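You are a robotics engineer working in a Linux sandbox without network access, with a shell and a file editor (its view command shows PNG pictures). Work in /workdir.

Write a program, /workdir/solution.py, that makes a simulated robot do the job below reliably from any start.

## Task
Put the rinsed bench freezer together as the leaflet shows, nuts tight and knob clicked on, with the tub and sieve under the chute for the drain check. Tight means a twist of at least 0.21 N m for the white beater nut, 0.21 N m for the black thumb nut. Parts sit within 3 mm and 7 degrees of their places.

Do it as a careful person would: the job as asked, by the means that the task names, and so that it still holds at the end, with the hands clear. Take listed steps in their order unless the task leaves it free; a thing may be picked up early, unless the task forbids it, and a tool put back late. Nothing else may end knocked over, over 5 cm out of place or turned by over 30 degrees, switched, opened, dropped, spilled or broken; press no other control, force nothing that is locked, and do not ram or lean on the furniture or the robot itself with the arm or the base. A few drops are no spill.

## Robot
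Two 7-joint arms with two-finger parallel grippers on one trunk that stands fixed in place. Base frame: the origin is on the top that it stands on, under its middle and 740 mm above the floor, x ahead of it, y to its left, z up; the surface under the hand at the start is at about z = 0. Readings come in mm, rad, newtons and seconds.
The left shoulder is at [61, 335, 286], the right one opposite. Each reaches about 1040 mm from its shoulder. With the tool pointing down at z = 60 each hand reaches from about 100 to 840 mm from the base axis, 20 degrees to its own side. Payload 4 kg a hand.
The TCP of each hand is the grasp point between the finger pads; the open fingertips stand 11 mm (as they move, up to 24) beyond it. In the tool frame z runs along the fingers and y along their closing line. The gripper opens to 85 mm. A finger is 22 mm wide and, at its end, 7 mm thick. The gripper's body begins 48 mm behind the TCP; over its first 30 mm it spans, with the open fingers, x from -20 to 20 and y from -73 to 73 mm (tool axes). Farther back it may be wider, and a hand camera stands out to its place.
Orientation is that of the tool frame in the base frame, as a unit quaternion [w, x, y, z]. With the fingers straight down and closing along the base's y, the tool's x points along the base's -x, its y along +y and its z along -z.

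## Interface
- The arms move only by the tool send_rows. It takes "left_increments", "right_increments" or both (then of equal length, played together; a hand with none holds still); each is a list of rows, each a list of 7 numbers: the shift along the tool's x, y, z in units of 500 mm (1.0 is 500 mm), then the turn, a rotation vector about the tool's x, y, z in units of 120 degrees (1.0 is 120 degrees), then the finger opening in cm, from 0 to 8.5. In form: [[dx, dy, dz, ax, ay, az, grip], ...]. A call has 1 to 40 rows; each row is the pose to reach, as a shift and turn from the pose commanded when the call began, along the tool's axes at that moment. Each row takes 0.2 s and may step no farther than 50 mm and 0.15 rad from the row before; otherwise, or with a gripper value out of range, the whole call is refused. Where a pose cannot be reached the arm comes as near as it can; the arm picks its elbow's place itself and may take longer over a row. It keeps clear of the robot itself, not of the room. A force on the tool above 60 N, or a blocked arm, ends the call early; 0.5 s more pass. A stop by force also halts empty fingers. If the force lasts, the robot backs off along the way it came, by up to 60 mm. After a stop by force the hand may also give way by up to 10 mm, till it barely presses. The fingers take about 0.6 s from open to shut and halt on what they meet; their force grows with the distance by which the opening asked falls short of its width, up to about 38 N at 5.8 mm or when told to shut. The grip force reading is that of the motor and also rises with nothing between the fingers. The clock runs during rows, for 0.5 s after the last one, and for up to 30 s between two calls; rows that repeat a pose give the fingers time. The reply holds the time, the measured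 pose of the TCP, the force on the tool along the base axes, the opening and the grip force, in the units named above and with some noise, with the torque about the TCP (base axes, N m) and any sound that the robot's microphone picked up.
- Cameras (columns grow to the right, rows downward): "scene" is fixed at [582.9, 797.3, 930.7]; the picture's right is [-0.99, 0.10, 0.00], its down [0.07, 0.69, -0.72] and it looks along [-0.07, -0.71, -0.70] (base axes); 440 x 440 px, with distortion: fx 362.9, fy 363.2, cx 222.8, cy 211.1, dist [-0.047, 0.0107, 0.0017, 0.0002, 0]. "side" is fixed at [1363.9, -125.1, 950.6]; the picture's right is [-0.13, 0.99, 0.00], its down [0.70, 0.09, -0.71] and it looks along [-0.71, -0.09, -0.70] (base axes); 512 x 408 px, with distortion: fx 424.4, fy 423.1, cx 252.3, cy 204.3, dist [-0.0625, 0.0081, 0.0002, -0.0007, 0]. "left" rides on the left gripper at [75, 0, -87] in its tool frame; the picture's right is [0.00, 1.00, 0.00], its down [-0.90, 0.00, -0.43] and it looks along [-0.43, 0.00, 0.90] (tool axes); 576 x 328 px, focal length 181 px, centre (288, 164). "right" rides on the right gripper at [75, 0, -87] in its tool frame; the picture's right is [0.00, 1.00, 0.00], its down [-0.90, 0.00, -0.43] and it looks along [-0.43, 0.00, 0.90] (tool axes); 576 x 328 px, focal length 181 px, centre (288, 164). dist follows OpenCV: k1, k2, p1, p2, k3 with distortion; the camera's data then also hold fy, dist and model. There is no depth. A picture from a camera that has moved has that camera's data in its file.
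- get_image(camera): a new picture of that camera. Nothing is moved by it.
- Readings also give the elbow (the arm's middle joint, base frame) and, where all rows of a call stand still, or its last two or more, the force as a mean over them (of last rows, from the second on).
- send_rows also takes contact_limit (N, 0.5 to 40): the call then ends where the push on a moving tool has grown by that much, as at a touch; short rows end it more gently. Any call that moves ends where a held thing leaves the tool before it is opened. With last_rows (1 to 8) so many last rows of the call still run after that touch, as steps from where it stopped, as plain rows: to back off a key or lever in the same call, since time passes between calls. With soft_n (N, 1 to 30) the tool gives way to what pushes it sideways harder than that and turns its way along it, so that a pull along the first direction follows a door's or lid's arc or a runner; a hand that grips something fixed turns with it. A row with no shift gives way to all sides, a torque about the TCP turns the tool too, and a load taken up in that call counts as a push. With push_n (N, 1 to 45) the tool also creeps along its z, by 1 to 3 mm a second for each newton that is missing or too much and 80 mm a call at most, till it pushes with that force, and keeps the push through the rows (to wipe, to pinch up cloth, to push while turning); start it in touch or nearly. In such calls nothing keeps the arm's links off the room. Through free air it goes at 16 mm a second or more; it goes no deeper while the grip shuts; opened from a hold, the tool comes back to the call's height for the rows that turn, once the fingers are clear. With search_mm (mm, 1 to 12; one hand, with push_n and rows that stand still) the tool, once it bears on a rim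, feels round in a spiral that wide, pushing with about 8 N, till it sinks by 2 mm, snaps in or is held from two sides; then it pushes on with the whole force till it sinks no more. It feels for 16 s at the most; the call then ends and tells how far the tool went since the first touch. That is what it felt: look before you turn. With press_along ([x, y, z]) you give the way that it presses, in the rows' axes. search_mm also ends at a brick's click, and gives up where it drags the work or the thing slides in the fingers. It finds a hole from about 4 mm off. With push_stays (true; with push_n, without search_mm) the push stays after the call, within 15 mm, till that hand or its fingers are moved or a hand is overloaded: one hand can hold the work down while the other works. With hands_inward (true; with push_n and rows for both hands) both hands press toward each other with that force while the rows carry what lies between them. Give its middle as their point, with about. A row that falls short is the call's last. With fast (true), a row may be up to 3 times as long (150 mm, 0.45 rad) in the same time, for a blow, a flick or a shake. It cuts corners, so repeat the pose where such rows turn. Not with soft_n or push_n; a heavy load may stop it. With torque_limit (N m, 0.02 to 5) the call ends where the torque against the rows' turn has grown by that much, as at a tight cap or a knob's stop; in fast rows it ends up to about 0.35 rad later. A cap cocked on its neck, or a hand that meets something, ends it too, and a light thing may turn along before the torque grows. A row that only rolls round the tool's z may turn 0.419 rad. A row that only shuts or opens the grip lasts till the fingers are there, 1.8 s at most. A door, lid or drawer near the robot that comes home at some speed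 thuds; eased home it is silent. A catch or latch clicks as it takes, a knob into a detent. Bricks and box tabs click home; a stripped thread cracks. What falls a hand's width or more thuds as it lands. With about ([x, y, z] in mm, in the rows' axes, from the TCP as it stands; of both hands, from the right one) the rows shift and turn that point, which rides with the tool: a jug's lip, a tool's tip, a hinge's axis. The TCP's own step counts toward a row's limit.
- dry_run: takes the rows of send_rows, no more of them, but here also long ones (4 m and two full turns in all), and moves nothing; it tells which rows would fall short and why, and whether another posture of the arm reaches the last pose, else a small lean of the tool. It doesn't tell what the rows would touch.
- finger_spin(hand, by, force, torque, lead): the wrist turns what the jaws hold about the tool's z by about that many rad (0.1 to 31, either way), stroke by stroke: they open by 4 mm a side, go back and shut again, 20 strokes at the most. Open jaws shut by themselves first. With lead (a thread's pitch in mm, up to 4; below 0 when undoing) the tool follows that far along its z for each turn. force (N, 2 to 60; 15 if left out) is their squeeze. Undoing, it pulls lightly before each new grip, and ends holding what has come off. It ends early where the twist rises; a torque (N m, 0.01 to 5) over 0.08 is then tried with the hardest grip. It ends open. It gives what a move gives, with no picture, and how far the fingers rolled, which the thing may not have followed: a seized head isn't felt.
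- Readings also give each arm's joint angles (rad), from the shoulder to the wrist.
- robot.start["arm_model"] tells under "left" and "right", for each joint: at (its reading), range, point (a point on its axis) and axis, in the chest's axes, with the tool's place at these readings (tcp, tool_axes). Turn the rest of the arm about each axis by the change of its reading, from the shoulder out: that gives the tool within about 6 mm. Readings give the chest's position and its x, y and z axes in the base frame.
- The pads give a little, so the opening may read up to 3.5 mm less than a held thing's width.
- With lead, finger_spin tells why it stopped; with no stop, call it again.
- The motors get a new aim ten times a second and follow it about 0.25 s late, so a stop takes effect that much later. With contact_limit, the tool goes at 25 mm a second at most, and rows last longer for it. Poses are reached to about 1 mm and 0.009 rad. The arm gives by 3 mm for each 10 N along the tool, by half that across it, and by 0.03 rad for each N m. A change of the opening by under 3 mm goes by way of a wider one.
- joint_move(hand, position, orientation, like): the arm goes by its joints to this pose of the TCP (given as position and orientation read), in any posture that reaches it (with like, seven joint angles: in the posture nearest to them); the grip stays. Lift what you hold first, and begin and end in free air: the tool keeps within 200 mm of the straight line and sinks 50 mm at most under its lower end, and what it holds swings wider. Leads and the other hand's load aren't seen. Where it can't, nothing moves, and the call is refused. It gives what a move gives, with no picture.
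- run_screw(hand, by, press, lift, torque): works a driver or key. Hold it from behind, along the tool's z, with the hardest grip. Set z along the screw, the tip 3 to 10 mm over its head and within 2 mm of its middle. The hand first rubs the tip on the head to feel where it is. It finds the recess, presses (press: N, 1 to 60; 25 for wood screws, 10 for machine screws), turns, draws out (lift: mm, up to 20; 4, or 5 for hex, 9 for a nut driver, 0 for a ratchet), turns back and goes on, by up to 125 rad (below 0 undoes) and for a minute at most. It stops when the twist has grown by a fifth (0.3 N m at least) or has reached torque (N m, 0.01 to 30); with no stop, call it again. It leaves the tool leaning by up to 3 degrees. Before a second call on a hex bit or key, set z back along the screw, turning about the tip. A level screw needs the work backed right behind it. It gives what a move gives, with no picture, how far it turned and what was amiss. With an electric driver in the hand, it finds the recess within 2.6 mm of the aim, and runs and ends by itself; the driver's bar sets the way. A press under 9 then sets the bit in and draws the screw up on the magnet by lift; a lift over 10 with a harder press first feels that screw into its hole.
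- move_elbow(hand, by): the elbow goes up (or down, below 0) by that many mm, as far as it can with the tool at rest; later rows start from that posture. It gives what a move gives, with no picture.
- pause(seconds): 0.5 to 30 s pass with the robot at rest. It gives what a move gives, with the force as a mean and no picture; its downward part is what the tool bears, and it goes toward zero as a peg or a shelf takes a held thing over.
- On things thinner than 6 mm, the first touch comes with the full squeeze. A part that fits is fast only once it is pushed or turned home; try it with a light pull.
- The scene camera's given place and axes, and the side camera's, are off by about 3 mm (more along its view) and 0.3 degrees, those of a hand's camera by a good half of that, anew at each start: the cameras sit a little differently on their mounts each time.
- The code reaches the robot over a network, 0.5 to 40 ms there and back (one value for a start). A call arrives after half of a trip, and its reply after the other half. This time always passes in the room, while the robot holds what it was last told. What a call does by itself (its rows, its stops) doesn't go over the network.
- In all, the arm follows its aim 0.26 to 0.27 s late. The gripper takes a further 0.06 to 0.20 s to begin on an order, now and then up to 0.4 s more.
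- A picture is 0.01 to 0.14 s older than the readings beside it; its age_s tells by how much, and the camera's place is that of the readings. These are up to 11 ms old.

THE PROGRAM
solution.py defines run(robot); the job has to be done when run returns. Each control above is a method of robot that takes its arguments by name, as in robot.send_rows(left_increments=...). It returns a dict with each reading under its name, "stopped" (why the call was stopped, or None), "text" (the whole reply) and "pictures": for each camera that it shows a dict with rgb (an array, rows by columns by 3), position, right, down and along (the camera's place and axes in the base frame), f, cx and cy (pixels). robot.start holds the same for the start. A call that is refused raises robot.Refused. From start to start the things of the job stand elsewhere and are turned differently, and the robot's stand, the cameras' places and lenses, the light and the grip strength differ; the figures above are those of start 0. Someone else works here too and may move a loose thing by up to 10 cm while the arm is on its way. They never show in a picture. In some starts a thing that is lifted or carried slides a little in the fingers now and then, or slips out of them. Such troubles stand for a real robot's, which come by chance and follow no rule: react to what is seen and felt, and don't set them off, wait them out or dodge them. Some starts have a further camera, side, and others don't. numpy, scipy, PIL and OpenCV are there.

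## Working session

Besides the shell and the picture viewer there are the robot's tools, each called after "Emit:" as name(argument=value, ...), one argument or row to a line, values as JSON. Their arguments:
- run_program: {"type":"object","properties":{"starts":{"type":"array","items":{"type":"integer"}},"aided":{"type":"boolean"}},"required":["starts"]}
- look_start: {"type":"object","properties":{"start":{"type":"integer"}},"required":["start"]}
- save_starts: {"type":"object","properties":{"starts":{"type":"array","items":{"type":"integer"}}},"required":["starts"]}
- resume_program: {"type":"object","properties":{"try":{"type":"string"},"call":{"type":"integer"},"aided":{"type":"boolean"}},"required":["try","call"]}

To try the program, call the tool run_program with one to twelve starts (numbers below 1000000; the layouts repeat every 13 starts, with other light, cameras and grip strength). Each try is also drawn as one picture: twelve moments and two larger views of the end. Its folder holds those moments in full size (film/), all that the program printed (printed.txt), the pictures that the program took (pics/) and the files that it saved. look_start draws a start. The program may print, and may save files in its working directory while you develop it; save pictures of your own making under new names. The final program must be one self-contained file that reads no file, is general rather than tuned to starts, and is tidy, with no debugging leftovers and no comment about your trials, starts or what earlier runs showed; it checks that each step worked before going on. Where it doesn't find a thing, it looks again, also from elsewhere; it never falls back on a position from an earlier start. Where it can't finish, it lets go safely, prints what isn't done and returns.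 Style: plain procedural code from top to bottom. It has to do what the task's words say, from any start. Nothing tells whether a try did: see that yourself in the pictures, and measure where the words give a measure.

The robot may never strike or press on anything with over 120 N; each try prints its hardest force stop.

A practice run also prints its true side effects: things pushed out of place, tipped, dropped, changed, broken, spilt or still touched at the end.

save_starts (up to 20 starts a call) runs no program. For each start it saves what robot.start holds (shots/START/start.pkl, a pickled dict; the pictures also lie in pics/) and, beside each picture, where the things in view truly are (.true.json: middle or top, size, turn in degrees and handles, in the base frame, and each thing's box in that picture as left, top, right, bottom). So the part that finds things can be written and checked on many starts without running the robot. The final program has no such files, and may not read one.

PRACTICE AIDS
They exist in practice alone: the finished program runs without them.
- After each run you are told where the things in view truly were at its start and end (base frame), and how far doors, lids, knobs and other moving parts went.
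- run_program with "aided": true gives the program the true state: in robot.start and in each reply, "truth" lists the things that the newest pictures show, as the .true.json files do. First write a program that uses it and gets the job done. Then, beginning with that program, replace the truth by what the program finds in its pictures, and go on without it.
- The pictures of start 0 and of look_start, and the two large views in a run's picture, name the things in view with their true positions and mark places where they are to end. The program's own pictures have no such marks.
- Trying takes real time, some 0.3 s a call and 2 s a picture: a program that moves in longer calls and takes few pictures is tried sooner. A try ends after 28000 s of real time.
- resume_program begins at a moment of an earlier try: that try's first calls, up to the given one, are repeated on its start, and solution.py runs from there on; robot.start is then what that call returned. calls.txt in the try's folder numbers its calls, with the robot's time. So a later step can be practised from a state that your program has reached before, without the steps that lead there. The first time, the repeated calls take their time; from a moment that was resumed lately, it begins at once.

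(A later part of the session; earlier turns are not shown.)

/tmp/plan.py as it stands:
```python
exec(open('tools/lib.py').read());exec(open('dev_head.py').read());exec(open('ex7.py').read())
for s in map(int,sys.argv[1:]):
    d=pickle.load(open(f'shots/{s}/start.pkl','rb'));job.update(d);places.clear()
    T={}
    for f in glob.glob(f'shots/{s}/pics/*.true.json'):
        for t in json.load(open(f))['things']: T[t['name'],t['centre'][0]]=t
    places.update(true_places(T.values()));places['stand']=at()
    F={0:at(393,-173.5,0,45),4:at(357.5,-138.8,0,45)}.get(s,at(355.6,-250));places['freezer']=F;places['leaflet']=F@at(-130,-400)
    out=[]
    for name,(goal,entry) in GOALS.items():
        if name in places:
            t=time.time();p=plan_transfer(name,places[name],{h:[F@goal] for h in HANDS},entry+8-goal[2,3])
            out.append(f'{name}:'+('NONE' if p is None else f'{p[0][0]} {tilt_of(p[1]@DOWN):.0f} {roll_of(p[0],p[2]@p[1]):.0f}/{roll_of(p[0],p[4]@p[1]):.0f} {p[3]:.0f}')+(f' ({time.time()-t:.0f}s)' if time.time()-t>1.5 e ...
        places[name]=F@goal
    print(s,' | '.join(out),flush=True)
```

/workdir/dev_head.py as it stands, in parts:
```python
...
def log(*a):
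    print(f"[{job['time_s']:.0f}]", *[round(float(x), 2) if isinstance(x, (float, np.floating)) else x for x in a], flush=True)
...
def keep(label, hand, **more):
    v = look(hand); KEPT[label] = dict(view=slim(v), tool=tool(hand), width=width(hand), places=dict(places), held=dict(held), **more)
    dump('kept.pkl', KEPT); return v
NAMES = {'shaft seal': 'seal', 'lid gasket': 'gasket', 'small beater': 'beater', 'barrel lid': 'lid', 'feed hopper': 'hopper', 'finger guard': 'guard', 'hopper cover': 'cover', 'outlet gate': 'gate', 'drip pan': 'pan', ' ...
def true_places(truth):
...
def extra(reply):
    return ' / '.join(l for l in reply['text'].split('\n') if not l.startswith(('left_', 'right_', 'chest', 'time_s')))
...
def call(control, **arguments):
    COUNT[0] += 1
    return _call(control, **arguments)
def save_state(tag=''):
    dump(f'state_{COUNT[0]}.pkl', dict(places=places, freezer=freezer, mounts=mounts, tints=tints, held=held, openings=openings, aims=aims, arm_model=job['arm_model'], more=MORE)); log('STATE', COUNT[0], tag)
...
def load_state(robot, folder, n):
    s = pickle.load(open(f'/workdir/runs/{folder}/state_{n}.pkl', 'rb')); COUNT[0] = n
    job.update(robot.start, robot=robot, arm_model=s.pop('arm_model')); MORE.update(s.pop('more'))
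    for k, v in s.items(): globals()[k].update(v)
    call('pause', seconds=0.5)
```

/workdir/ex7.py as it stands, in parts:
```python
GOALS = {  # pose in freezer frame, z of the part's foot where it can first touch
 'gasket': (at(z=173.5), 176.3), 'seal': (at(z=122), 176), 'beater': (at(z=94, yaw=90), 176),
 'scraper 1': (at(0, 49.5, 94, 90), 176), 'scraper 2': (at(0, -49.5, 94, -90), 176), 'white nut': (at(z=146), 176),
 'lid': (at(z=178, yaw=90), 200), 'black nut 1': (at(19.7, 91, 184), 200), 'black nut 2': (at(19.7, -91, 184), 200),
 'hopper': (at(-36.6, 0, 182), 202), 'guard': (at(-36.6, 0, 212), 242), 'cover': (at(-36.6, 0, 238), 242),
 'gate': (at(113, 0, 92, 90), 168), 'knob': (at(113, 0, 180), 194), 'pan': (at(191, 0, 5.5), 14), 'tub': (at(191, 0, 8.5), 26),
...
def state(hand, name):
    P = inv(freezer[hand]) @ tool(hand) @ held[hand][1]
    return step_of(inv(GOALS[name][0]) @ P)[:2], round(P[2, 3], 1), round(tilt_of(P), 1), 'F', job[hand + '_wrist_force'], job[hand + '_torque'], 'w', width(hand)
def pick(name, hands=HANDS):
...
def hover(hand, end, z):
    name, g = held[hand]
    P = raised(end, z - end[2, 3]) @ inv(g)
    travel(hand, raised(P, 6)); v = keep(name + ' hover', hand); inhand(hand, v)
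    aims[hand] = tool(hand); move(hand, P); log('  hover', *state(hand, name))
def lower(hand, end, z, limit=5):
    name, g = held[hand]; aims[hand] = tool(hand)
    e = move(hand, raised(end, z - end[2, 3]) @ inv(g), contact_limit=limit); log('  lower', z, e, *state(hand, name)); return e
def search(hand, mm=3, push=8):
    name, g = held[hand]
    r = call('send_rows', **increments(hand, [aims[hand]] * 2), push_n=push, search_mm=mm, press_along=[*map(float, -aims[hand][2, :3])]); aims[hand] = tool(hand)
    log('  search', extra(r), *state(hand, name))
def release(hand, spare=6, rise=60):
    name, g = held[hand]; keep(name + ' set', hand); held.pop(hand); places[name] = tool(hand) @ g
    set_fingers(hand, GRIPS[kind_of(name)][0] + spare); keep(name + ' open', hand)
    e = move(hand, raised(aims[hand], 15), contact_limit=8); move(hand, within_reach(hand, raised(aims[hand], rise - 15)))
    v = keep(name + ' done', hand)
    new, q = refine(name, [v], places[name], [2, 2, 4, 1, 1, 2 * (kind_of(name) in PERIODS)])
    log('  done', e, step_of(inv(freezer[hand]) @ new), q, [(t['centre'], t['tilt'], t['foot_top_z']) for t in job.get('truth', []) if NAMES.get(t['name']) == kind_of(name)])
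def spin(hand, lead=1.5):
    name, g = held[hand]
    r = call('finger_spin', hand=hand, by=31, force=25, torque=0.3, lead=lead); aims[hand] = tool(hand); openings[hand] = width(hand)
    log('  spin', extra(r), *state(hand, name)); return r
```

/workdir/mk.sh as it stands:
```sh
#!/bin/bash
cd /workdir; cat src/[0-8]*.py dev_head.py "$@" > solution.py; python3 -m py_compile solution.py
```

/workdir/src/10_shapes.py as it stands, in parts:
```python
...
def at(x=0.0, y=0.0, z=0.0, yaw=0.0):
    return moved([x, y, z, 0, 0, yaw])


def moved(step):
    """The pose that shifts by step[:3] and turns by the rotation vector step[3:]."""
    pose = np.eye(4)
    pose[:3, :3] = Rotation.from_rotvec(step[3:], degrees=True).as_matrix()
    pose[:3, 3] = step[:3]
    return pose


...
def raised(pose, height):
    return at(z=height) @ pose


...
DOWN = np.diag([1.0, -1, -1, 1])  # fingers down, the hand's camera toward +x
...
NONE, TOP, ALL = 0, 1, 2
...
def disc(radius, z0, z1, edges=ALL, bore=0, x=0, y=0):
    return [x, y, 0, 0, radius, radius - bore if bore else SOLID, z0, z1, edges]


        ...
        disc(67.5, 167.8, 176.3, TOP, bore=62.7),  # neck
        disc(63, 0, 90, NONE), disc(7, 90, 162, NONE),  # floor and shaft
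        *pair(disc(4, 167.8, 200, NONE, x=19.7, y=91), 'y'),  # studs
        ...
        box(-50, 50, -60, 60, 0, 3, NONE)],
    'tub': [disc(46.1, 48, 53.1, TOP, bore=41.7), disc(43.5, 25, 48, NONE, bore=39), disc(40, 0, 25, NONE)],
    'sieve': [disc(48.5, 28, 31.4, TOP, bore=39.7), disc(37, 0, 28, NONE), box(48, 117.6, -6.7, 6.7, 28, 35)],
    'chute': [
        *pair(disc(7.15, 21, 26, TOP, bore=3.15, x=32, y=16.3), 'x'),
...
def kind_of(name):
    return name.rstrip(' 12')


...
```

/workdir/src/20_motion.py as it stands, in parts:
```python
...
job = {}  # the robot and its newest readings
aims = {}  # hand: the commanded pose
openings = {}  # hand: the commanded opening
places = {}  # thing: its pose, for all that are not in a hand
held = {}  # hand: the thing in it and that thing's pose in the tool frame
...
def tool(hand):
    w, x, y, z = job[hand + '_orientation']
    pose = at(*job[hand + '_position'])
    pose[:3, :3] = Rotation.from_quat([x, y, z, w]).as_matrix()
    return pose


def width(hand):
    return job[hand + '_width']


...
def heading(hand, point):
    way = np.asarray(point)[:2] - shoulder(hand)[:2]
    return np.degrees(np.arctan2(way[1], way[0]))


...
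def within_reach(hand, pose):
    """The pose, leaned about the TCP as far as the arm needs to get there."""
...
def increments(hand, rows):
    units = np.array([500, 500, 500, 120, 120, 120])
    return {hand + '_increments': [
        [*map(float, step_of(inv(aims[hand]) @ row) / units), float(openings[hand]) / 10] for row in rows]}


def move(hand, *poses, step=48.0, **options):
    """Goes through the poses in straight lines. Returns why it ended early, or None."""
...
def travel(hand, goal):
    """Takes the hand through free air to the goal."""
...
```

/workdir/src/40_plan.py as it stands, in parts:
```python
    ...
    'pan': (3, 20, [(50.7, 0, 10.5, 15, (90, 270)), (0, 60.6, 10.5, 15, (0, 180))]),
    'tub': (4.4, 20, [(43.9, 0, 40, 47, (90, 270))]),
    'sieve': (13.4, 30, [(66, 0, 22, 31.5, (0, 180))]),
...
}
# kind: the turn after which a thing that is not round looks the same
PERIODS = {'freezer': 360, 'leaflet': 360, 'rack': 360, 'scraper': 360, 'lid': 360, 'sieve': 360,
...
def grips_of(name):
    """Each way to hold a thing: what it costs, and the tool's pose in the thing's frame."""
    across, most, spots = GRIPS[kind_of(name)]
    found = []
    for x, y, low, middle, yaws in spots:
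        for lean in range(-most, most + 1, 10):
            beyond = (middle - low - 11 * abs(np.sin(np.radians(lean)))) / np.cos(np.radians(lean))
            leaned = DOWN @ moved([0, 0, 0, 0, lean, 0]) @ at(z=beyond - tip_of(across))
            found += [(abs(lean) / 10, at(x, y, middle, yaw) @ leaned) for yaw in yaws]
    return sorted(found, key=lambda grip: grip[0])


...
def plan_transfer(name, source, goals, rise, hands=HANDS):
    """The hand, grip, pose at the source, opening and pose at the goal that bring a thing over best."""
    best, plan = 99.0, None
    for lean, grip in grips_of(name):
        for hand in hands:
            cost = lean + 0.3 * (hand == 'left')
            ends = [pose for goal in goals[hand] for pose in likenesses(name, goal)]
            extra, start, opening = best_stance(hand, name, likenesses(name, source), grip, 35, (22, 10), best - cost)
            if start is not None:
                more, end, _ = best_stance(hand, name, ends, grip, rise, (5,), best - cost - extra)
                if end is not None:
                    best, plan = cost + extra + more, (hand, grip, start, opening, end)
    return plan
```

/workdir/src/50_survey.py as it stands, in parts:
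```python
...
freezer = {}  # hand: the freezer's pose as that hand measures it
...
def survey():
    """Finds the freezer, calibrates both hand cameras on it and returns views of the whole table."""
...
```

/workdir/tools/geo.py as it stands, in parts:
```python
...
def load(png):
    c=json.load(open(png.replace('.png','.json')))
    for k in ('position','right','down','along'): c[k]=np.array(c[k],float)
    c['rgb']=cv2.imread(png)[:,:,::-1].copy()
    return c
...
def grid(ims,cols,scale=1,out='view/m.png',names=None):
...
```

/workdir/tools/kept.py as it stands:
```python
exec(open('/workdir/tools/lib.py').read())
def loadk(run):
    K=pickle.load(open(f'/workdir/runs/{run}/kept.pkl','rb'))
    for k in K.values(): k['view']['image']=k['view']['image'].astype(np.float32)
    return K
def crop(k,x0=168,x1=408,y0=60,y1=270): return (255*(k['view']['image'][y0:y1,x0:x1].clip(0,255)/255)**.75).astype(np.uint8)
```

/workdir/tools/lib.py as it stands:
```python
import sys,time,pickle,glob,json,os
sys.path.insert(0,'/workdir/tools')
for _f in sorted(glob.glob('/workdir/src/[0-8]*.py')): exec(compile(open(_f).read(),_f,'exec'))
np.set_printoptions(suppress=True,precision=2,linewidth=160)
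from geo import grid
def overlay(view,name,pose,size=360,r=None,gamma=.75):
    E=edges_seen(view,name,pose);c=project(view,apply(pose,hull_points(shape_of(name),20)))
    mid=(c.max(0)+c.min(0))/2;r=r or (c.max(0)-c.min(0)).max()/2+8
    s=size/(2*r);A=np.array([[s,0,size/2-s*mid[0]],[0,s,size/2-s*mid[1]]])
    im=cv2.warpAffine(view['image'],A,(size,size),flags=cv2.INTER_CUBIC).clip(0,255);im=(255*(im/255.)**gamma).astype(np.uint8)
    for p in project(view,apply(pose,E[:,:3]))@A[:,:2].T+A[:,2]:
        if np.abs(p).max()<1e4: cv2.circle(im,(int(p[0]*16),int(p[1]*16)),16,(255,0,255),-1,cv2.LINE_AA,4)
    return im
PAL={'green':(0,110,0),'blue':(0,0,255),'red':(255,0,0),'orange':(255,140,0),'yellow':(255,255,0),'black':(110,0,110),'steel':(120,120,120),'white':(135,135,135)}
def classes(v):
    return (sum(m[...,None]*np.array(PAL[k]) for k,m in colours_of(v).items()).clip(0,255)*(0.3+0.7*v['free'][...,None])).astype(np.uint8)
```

View /workdir/view/m.png

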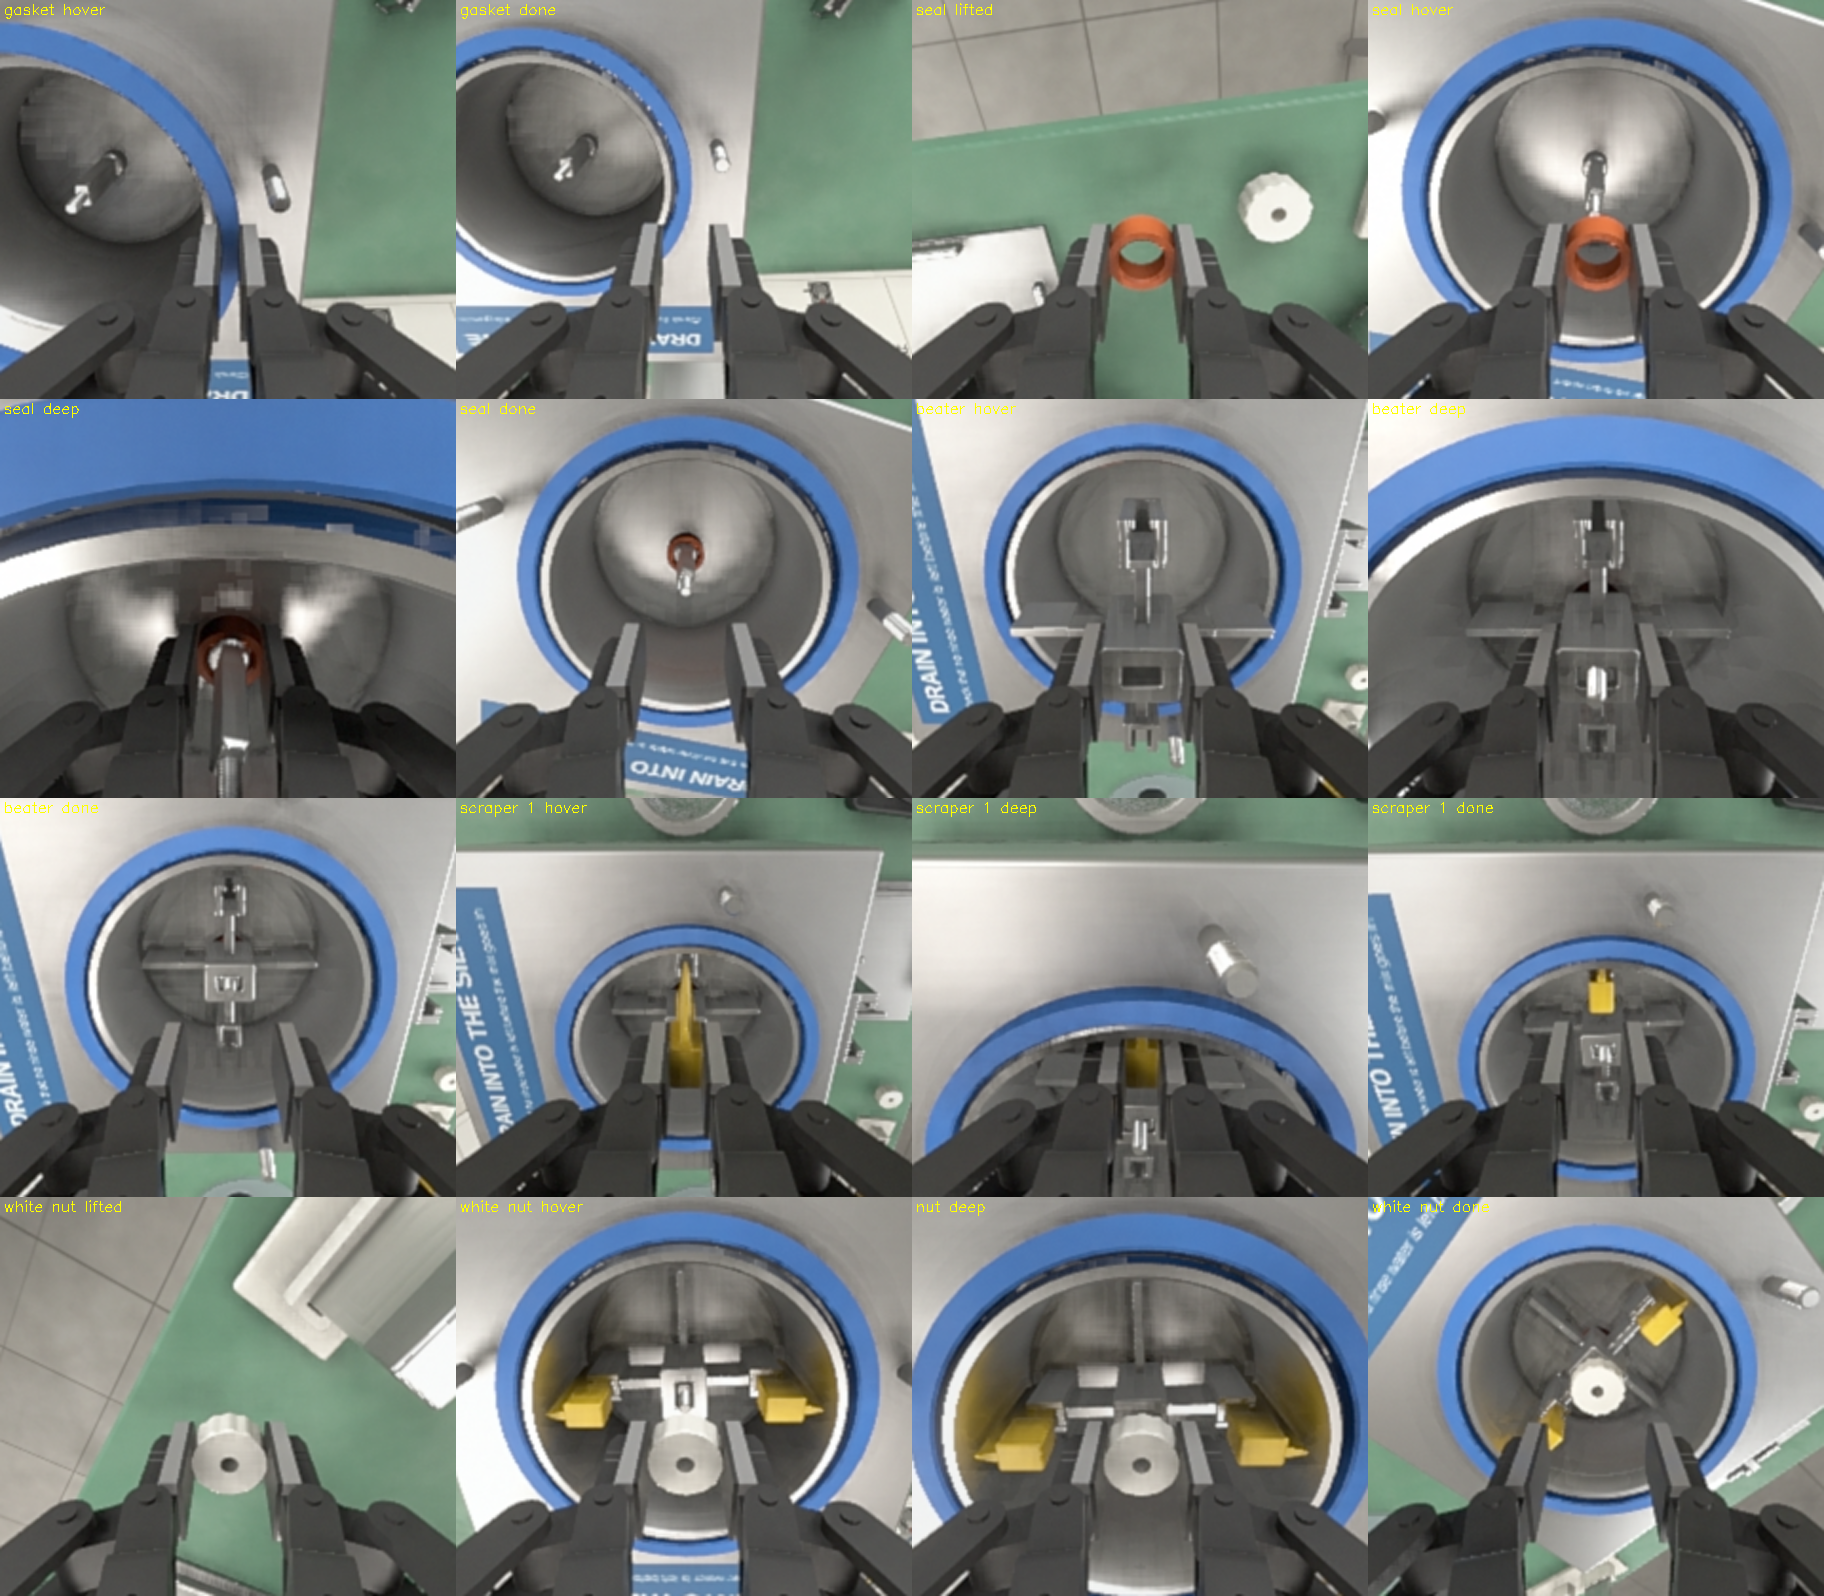

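```bash
cd /workdir; cat > ex7b.py <<'E'
def tr(name):
    r = call('get_image', camera='right')
    return [(t['centre'], t['yaw'], t['tilt'], t['foot_top_z']) for t in r.get('truth', []) if NAMES.get(t['name']) == kind_of(name)]
def run(robot):
    load_state(robot, '011_start7', 231)
    F = freezer['right']; hand = 'right'
    for n, z, x, y, a in (('seal', 95, 0, 0, 0), ('beater', 98, 0, 0, 90), ('scraper 1', 101.5, 0, 48.5, 90), ('scraper 2', 101.5, 0, -48.5, -90), ('white nut', 153, 0, 0, 0), ('gasket', 168, 0, 0, 0)): places[n] = F @ at(x, y, z, a)
    grip = grips_of('white nut')[0][1]
    P = F @ at(z=153, yaw=heading(hand, F[:3, 3])) @ grip
    openings[hand] = 38
    travel(hand, raised(P, 40)); aims[hand] = tool(hand); move(hand, P, contact_limit=6)
    log(tr('white nut'), job['right_joint angles'])
    r = call('finger_spin', hand=hand, by=6.28, force=25, torque=0.3, lead=1.0); aims[hand] = tool(hand); openings[hand] = width(hand)
    log(r['text']); log(tr('white nut'))
    for k in range(3):
        r = call('finger_spin', hand=hand, by=12, force=25, torque=0.3, lead=1.0); aims[hand] = tool(hand); openings[hand] = width(hand)
        log(extra(r), tool(hand)[:3, 3], job['right_joint angles']); log(tr('white nut'))
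        if r['stopped']: log(r['text']); break
    move(hand, raised(aims[hand], 60)); save_state('white nut')
    places['white nut'] = F @ at(z=150)
    hand, end = pick('lid'); hover(hand, end, 204); lower(hand, end, 170); keep('lid deep', hand)
    if (tool(hand) @ held[hand][1])[2, 3] > 183: search(hand); lower(hand, end, 170)
    release(hand, 10); save_state('lid')
    hand, end = pick('black nut 1'); hover(hand, end, 204); lower(hand, end, 180); keep('black nut deep', hand); save_state('nut on')
    for k in range(4):
        r = spin(hand, 1.25); log(tr('black nut'))
        if r['stopped']: break
    release(hand, 10); save_state('black nut 1')
E
./mk.sh ex7.py ex7b.py; tail -3 runs/011_start7/calls.txt
```

```text
229 383.0 s send_rows
230 384.0 s pause
231 384.1 s get_image
```

Emit:
resume_program(
  try="011_start7",
  call=231,
  aided=true,
)

```text
start 7: the program ran to its end; ended at 785 s after 77 calls; force stops 0; side effects: none; picture: runs/012_start7/film.png
truly, at the start (base frame, mm): shaft seal middle [611.0, -371.0, 6.0], turned 7.0 degrees; lid gasket middle [313.0, -439.0, 5.0], turned 115.0 degrees; small beater middle [490.0, -466.0, 26.0], turned 151.0 degrees; scraper middle [589.0, -625.0, 41.0], turned 83.0 degrees; scraper middle [596.0, -572.0, 41.0], turned 83.0 degrees; barrel lid middle [383.0, -685.0, 12.0], turned 20.0 degrees; feed hopper middle [236.0, 12.0, 29.0], turned -137.0 degrees; finger guard middle [267.0, 187.0, 11.0], turned -34.0 degrees; hopper cover middle [405.0, 219.0, 13.0], turned 166.0 degrees; outlet gate middle [604.0, -509.0, 58.0], turned 83.0 degrees; drip pan middle [560.0, -69.0, 10.0], turned 83.0 degrees; drain tub middle [580.0, 75.0, 27.0], turned 61.0 degrees; small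 sieve middle [364.0, -52.0, 18.0], turned 73.0 degrees; outlet chute middle [371.0, 101.0, 14.0], turned 121.0 degrees; white beater nut middle [608.0, -430.0, 9.0], turned -30.0 degrees; black thumb nut middle [608.0, 207.0, 9.0], turned -106.0 degrees
truly, at the end (base frame, mm): shaft seal middle [355.0, -250.0, 101.0], turned 41.0 degrees; lid gasket middle [356.0, -251.0, 173.0], turned 135.0 degrees; small beater middle [355.0, -250.0, 124.0], turned -88.0 degrees; scraper middle [354.0, -201.0, 135.0], turned 90.0 degrees; scraper middle [357.0, -298.0, 135.0], turned -90.0 degrees; barrel lid middle [355.0, -249.0, 197.0], turned 90.0 degrees; feed hopper middle [236.0, 12.0, 29.0], turned -137.0 degrees; finger guard middle [267.0, 187.0, 11.0], turned -34.0 degrees; hopper cover middle [405.0, 219.0, 13.0], turned 166.0 degrees; outlet gate middle [604.0, -509.0, 58.0], turned 83.0 degrees; drip pan middle [560.0, -69.0, 10.0], turned 83.0 degrees; drain tub middle [580.0, 75.0, 27.0], turned 61.0 degrees; small sieve middle [364.0, -52.0, 18.0], turned 73.0 degrees; outlet chute middle [371.0, 101.0, 14.0], turned 121.0 degrees; white beater nut middle [355.0, -250.0, 159.0], turned 8.0 degrees; black thumb nut middle [375.0, -159.0, 192.0], turned -46.0 degrees
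n 0.0 rolls 5.91 12.91 65 cpu 0.07
[527]   seen [ 0.59 -1.35  0.   -0.    0.   -0.42] 0.58
[529]   down None [-0.28  0.52 -0.27 -0.14  0.29 -0.29]
[531]   shut 41.6 20.2 [0.2, -0.5, 0.0]
[534]   in hand [-0.91  0.16  2.74 -1.14  0.45  0.09] 0.58
[534]   lifted None 41.6 [-0.2, -0.6, -1.5] [0.07, 0.02, 0.04]
[539]   in hand [-0.81 -0.54 -0.33  0.04 -0.23  0.1 ] 0.55
[540]   hover [-0.49 -0.4 ] 204.0 0.1 F [-0.2, 0.3, -1.2] [0.0, 0.09, 0.01] w 41.6
[542]   lower 170 stopped in row 1 (right hand): the force on the tool changed by as much as was asked; the commanded pose now lies on the row's line, as far along as the tool got [-0.58 -0.36] 178.0 0.1 F [0.6, 1.0, -1.2] [-0.08, 0.07, 0.02] w 41.6
[549]   done None [ -0.6    0.2  177.83   0.14   0.91  89.91] 0.55 [([354.0, -250.0, 190.0], 0, [178.0, 202.0])]
[549] STATE 272 lid
[549] black nut 1 left lean 0.0 rolls -3.36 -2.94 49.2 cpu 0.12
[554]   seen [ 0.22 -0.53 -0.   -0.   -0.    0.  ] 0.54
[556]   down None [ 0.01 -0.07  0.63 -0.1   0.13 -0.13]
[557]   shut 28.1 20.4 [0.4, 0.8, -0.2]
[560]   in hand [-6.02  0.33  4.6   0.07 -3.67  0.  ] 0.62
[560]   lifted None 28.1 [-0.4, -0.4, 0.1] [-0.02, 0.04, 0.01]
[568]   in hand [-4.42  0.29  3.69 -0.08 -0.48 -0.  ] 0.64
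[569]   hover [0.02 0.13] 203.2 0.3 F [-0.4, 0.0, -0.2] [-0.01, -0.01, -0.02] w 28.1
[570]   lower 180 stopped in row 1 (left hand): the force on the tool changed by as much as was asked; the commanded pose now lies on the row's line, as far along as the tool got [0.06 0.13] 189.6 0.2 F [-0.3, 0.6, 0.7] [-0.06, 0.05, -0.03] w 28.1
[571] STATE 291 nut on
[635]   spin fingers rolled: 15.533 / strokes: 6 [0.08 0.53] 186.6 0.4 F [-0.2, 0.5, -1.2] [0.02, -0.02, -0.02] w 42.3
[635] [([375.0, -159.0, 197.0], 40.0, 0, [188.0, 206.0])]
[694]   spin fingers rolled: 12.741 / strokes: 5 [-0.01  0.82] 183.7 0.7 F [0.1, -0.4, -0.7] [0.01, -0.04, 0.0] w 42.3
[694] [([375.0, -159.0, 195.0], 30.0, 0, [186.0, 204.0])]
[754]   spin fingers rolled: 12.566 / strokes: 5 [0.11 0.32] 181.6 0.3 F [0.3, -0.1, 0.3] [0.01, 0.03, 0.01] w 42.3
[754] [([375.0, -159.0, 192.0], 32.0, 0, [183.0, 201.0])]
[780]   spin fingers rolled: 1.222 / strokes: 3 / stopped: the twist at the wrist rose to the torque asked for [0.24 0.67] 180.8 0.8 F [0.2, 0.1, -0.4] [-0.01, 0.0, -0.01] w 42.3
[780] [([375.0, -159.0, 192.0], -46.0, 0, [183.0, 201.0])]
[785]   done None [  20.06   91.86  181.41    0.73    0.41 -158.43] 0.58 [([375.0, -159.0, 192.0], 0, [183.0, 201.0])]
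[785] STATE 308 black nut 1
```

```bash
cd /workdir; head -60 runs/012_start7/printed.txt | cut -c1-260 | grep -v -E '^(left_|chest|right_(width|elbow|orient|grasp))' | head -40;  cat > /tmp/a.py <<'E'
exec(open('tools/kept.py').read())
K=loadk('012_start7')
ks=['lid look','lid hover','lid deep','lid done','black nut 1 hover','black nut deep','black nut 1 open','black nut 1 done']
grid([crop(K[k],128,448,30,270) for k in ks],4,1.5,names=ks)
E
python3 /tmp/a.py
```

```text
[407] [([355.0, -250.0, 162.0], 156.0, 0, [153.0, 171.0])] [0.424, 0.169, 0.185, 2.133, -0.038, 0.845, 0.047]
[432] time_s: 431.7
right_position: [355.4, -249.8, 180.2]
right_wrist_force: [-0.1, 0.6, 0.2]
right_mean force: [0.03, -0.46, -0.54]
right_torque: [0.03, -0.02, -0.02]
right_joint angles: [1.323, 0.401, 1.401, 2.161, -0.492, 0.97, -2.512]
fingers rolled: 6.283
strokes: 3
[432] [([355.0, -250.0, 161.0], 158.0, 0, [152.0, 170.0])]
[492] fingers rolled: 12.008 / strokes: 5 [ 355.  -250.4  179.3] [1.215, 0.305, 1.206, 2.161, -0.379, 0.909, -2.091]
[492] [([355.0, -250.0, 159.0], -168.0, 0, [150.0, 168.0])]
[522] fingers rolled: 3.543 / strokes: 4 / stopped: the twist at the wrist rose to the torque asked for [ 355.1 -250.1  179.2] [1.321, 0.408, 1.408, 2.164, -0.506, 0.97, -1.435]
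[522] [([355.0, -250.0, 159.0], 8.0, 0, [150.0, 168.0])]
[522] time_s: 521.7
right_position: [355.1, -250.1, 179.2]
right_wrist_force: [-0.2, 0.3, 1.0]
right_mean force: [0.02, 0.09, -0.14]
right_torque: [0.02, 0.01, -0.03]
right_joint angles: [1.321, 0.408, 1.408, 2.164, -0.506, 0.97, -1.435]
fingers rolled: 3.543
strokes: 4
stopped: the twist at the wrist rose to the torque asked for
[523] STATE 245 white nut
[523] lid right lean 0.0 rolls 5.91 12.91 65 cpu 0.07
[527]   seen [ 0.59 -1.35  0.   -0.    0.   -0.42] 0.58
[529]   down None [-0.28  0.52 -0.27 -0.14  0.29 -0.29]
[531]   shut 41.6 20.2 [0.2, -0.5, 0.0]
[534]   in hand [-0.91  0.16  2.74 -1.14  0.45  0.09] 0.58
[534]   lifted None 41.6 [-0.2, -0.6, -1.5] [0.07, 0.02, 0.04]
```

View /workdir/view/m.png

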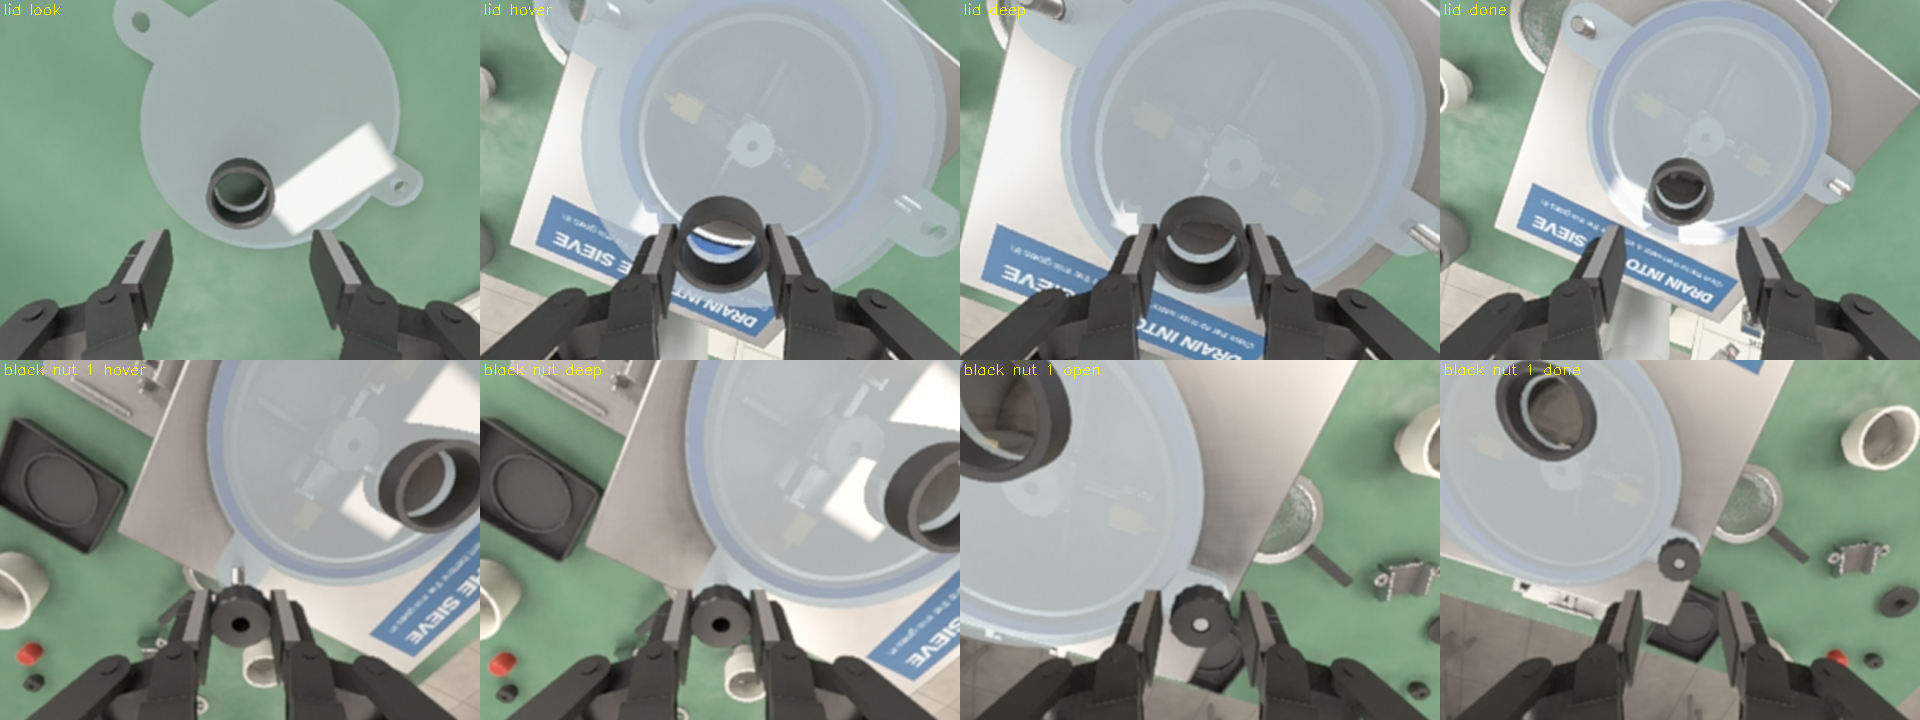

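```bash
cd /workdir; ls runs/012_start7/pics | tail -4; python3 - <<'E'
import json,glob
for f in sorted(glob.glob('/workdir/runs/012_start7/pics/*.true.json'))[-9:]:
    d=json.load(open(f));print(f[-22:],d['time_s'],[(t['centre'],t['tilt'],t['foot_top_z']) for t in d['things'] if t['name'] in('barrel lid',)])
p='/workdir/src/10_shapes.py';s=open(p).read()
s=s.replace("""    'tub': [disc(46.1, 48, 53.1, TOP, bore=41.7), disc(43.5, 25, 48, NONE, bore=39), disc(40, 0, 25, NONE)],""",
"""    'tub': [
        disc(46.1, 48, 53.1, TOP, bore=41.7), disc(43.5, 38, 48, NONE, bore=40),
        disc(41.5, 22, 38, NONE, bore=38), disc(39, 0, 22, NONE)],""")
s=s.replace("disc(63, 0, 90, NONE), disc(7, 90, 162, NONE)","disc(63, 0, 95, NONE), disc(6, 95, 162, NONE)")
open(p,'w').write(s)
p='/workdir/src/40_plan.py';s=open(p).read()
s=s.replace("""            found += [(abs(lean) / 10, at(x, y, middle, yaw) @ leaned) for yaw in yaws]""","""            wall = moved([x, y, middle, 0, TUB_TAPER * (name == 'tub'), 0])
            found += [(abs(lean) / 10, wall @ at(yaw=yaw) @ leaned) for yaw in yaws]""")
s=s.replace("# kind: the turn after","TUB_TAPER = 9.0\n# kind: the turn after").replace("(4.4, 20, [(43.9, 0, 40, 47, (90, 270))])","(4.4, 20, [(42.5, 0, 36, 45, (90, 270))])").replace("rise, (5,), best","rise, (8, 5), best")
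open(p,'w').write(s)
E
cat > ex7c.py <<'E'
def tr(hand, name):
    r = call('get_image', camera=hand)
    return [(t['centre'], t['yaw'], t['tilt'], t['foot_top_z']) for t in r.get('truth', []) if NAMES.get(t['name']) == kind_of(name)]
def zof(hand): return (tool(hand) @ held[hand][1])[2, 3]
def run(robot):
    job.update(robot.start, robot=robot)
    T = true_places(robot.start['truth'])
    survey(); places.update(T); places['leaflet'] = at(235, -650, 0, 0); places['knob'] = at(538, 203)
    hand, end = pick('gasket'); hover(hand, end, 181); lower(hand, end, 166); release(hand, 8)
    hand, end = pick('lid'); hover(hand, end, 204); lower(hand, end, 170)
    if zof(hand) > 183: search(hand); lower(hand, end, 170)
    release(hand, 10); save_state('lid')
    for name, top, low, expect, spare in (('hopper', 206, 170, 190, 10), ('guard', 250, 190, 222, 5), ('cover', 252, 225, 245, 10), ('gate', 175, 70, 120, 5), ('knob', 204, 165, 200, 10),
                                     ('pan', 22, 0, 8, 8), ('tub', 32, 0, 11, 10), ('sieve', 68, 20, 45, 10), ('chute', 88, 45, 70, 10)):
        got = pick(name)
        if got is None: continue
        hand, end = got; hover(hand, end, top); log('  truth', tr(hand, name)); lower(hand, end, low); log('  truth', tr(hand, name))
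        if zof(hand) > expect: keep(name + ' stuck', hand); search(hand); lower(hand, end, low)
        if name == 'knob':
            r = call('send_rows', **increments(hand, [aims[hand]] * 8), push_n=20); aims[hand] = tool(hand); log('  push', extra(r), *state(hand, name))
        release(hand, spare); save_state(name)
        if name == 'gate': GOALS['knob'] = (at(113, 0, places['gate'][2, 3] + 88), places['gate'][2, 3] + 100)
    travel(hand, within_reach(hand, freezer[hand] @ at(260, 0, 200, 0) @ DOWN)); keep('final', hand)
E
sed -i 's/, e, \*state(hand, name)); return e/, e and e[32:60], *state(hand, name), extra(job).count("sound") and extra(job)); return e/' ex7.py; ./mk.sh ex7.py ex7c.py; python3 /tmp/plan.py 7
```

```text
345_left.json
345_left.png
349_left.json
349_left.png
7 gasket:r 0 18/-1 31 | seal:r 0 -4/-0 47 | beater:r 0 -11/75 49 | scraper 1:r 10 -63/-103 34 | scraper 2:r 10 -67/73 34 | white nut:r 0 -50/-15 49 | lid:r 0 -24/-17 65 | black nut 1:l 0 -3/-48 49 | hopper:r 0 -5/-2 80 | guard:r 0 3/-2 33 | cover:r 0 3/-2 38 | gate:r 0 -79/79 34 | pan:r 0 52/-16 25 | tub:r 9 1/2 26 | sieve:r 0 28/73 35 | chute:r 30 -18/-7 68
```

Emit:
run_program(
  starts=[7],
  aided=true,
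)

```text
start 7: the program ran to its end; ended at 393 s after 360 calls; force stops 0; side effects: none; picture: runs/013_start7/film.png
truly, at the start (base frame, mm): shaft seal middle [611.0, -371.0, 6.0], turned 7.0 degrees; lid gasket middle [313.0, -439.0, 5.0], turned 115.0 degrees; small beater middle [490.0, -466.0, 26.0], turned 151.0 degrees; scraper middle [589.0, -625.0, 41.0], turned 83.0 degrees; scraper middle [596.0, -572.0, 41.0], turned 83.0 degrees; barrel lid middle [383.0, -685.0, 12.0], turned 20.0 degrees; feed hopper middle [236.0, 12.0, 29.0], turned -137.0 degrees; finger guard middle [267.0, 187.0, 11.0], turned -34.0 degrees; hopper cover middle [405.0, 219.0, 13.0], turned 166.0 degrees; outlet gate middle [604.0, -509.0, 58.0], turned 83.0 degrees; drip pan middle [560.0, -69.0, 10.0], turned 83.0 degrees; drain tub middle [580.0, 75.0, 27.0], turned 61.0 degrees; small sieve middle [364.0, -52.0, 18.0], turned 73.0 degrees; outlet chute middle [371.0, 101.0, 14.0], turned 121.0 degrees; white beater nut middle [608.0, -430.0, 9.0], turned -30.0 degrees; black thumb nut middle [608.0, 207.0, 9.0], turned -106.0 degrees
truly, at the end (base frame, mm): shaft seal middle [611.0, -371.0, 6.0], turned 7.0 degrees; lid gasket middle [355.0, -249.0, 173.0], turned 135.0 degrees; small beater middle [490.0, -466.0, 26.0], turned 151.0 degrees; scraper middle [589.0, -625.0, 41.0], turned 83.0 degrees; scraper middle [596.0, -572.0, 41.0], turned 83.0 degrees; barrel lid middle [354.0, -250.0, 190.0], turned 90.0 degrees; feed hopper middle [320.0, -250.0, 215.0], turned -179.0 degrees; finger guard middle [319.0, -251.0, 229.0], turned -59.0 degrees; hopper cover middle [320.0, -249.0, 251.0], turned 135.0 degrees; outlet gate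 middle [469.0, -250.0, 140.0], turned -90.0 degrees; drip pan middle [548.0, -251.0, 14.0], turned 0.0 degrees; drain tub middle [550.0, -251.0, 35.0], turned 33.0 degrees; small sieve middle [549.0, -214.0, 53.0], turned 92.0 degrees; outlet chute middle [524.0, -257.0, 80.0], turned 66.0 degrees; white beater nut middle [608.0, -430.0, 9.0], turned -30.0 degrees; black thumb nut middle [608.0, 207.0, 9.0], turned -106.0 degrees
.54 -0.8  -0.05] 0.71
[320]   hover [0.  0.7] 32.6 0.2 F [-0.5, -0.1, -0.9] [0.0, 0.0, 0.0] w 5.1
[320]   truth [([546.0, -252.0, 57.0], 31.0, 3, [27.0, 87.0])]
[322]   lower 0 he force on the tool changed [ 1.89 -0.35] 7.8 0.4 F [-0.3, -0.4, 2.0] [0.1, -0.02, -0.03] w 5.1 0
[322]   truth [([547.0, -252.0, 35.0], 31.0, 0, [8.0, 62.0])]
[328]   done None [191.96  -1.94   9.07   0.1   -0.08 -90.2 ] 0.8 [([547.0, -252.0, 35.0], 0, [8.0, 61.0])]
[328] STATE 299 tub
[328] sieve right lean 0.0 rolls 28.46 73.31 35.4 cpu 0.02
[333]   seen [-1.   -0.84  0.    0.    0.   -0.18] 0.74
[335]   down None [-0.13  0.12 -0.31 -0.07  0.09  0.22]
[336]   shut 13.9 20.1 [-0.6, 0.7, -0.2]
[339]   in hand [ 1.04  0.58  0.19  0.11 -0.35  1.01] 0.8
[339]   lifted None 13.9 [-0.8, -0.1, 0.2] [0.03, 0.0, -0.04]
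[344]   in hand [ 0.21  0.14  1.62  0.03 -2.33  0.34] 0.78
[344]   hover [0.21 0.12] 68.1 0.3 F [0.9, 0.2, -0.4] [0.04, 0.03, -0.01] w 13.9
[344]   truth [([546.0, -215.0, 86.0], 90.0, 0, [68.0, 104.0])]
[347]   lower 20 he force on the tool changed [0.31 0.92] 34.7 0.3 F [-0.2, 0.0, 1.4] [-0.02, 0.0, -0.01] w 13.9 0
[347]   truth [([546.0, -215.0, 53.0], 90.0, 0, [35.0, 71.0])]
[353]   done None [190.86   1.5   35.83  -0.11   0.26  89.43] 0.66 [([547.0, -214.0, 53.0], 0, [35.0, 71.0])]
[353] STATE 326 sieve
[353] chute right lean 30.0 rolls -17.69 -7.45 68 cpu 0.39
[357]   seen [ 0.11 -0.25  0.   -0.   -0.   -0.16] 0.79
[359]   down None [-1.19  0.01 -0.86  0.1   0.1   0.1 ]
[361]   shut 46.0 20.7 [-0.6, -0.9, 0.2]
[364]   in hand [ 0.26  0.16 -0.09 -0.14  0.01 -0.37] 0.82
[364]   lifted None 46.0 [0.7, -0.4, -1.4] [0.0, -0.04, -0.04]
[369]   in hand [ 1.64 -0.01 -1.38  0.    0.01 -0.08] 0.44
[369]   hover [-1.56 -3.34] 91.1 0.4 F [14.7, -1.2, 2.9] [-0.05, 0.06, 0.21] w 46.0
[369]   truth [([503.0, -252.0, 110.0], 90.0, 50, [82.0, 138.0])]
[371]   lower 45 he force on the tool changed [-0.59 -3.01] 75.3 0.5 F [0.1, 0.5, 1.0] [-0.01, 0.02, 0.0] w 46.0 0
[371]   truth [([503.0, -251.0, 94.0], 90.0, 51, [66.0, 122.0])]
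[382]   search right joints allow a turn about the tool's z of: [3.491, -3.84] / the right tool went since the first touch: [7.8, -2.2, -0.8] [ -3.06 -10.88] 74.3 0.7 F [-0.5, 0.0, 6.3] [-0.12, 0.1, -0.02] w 46.0
[383]   lower 45 he force on the tool changed [ -3.35 -11.18] 74.5 0.7 F [0.3, 0.8, 3.2] [-0.08, 0.03, -0.02] w 46.0 0
[390]   done None [161.55  -1.04  72.88  -0.87   0.03  90.25] 0.39 [([524.0, -257.0, 80.0], 9, [59.0, 101.0])]
[390] STATE 357 chute
```

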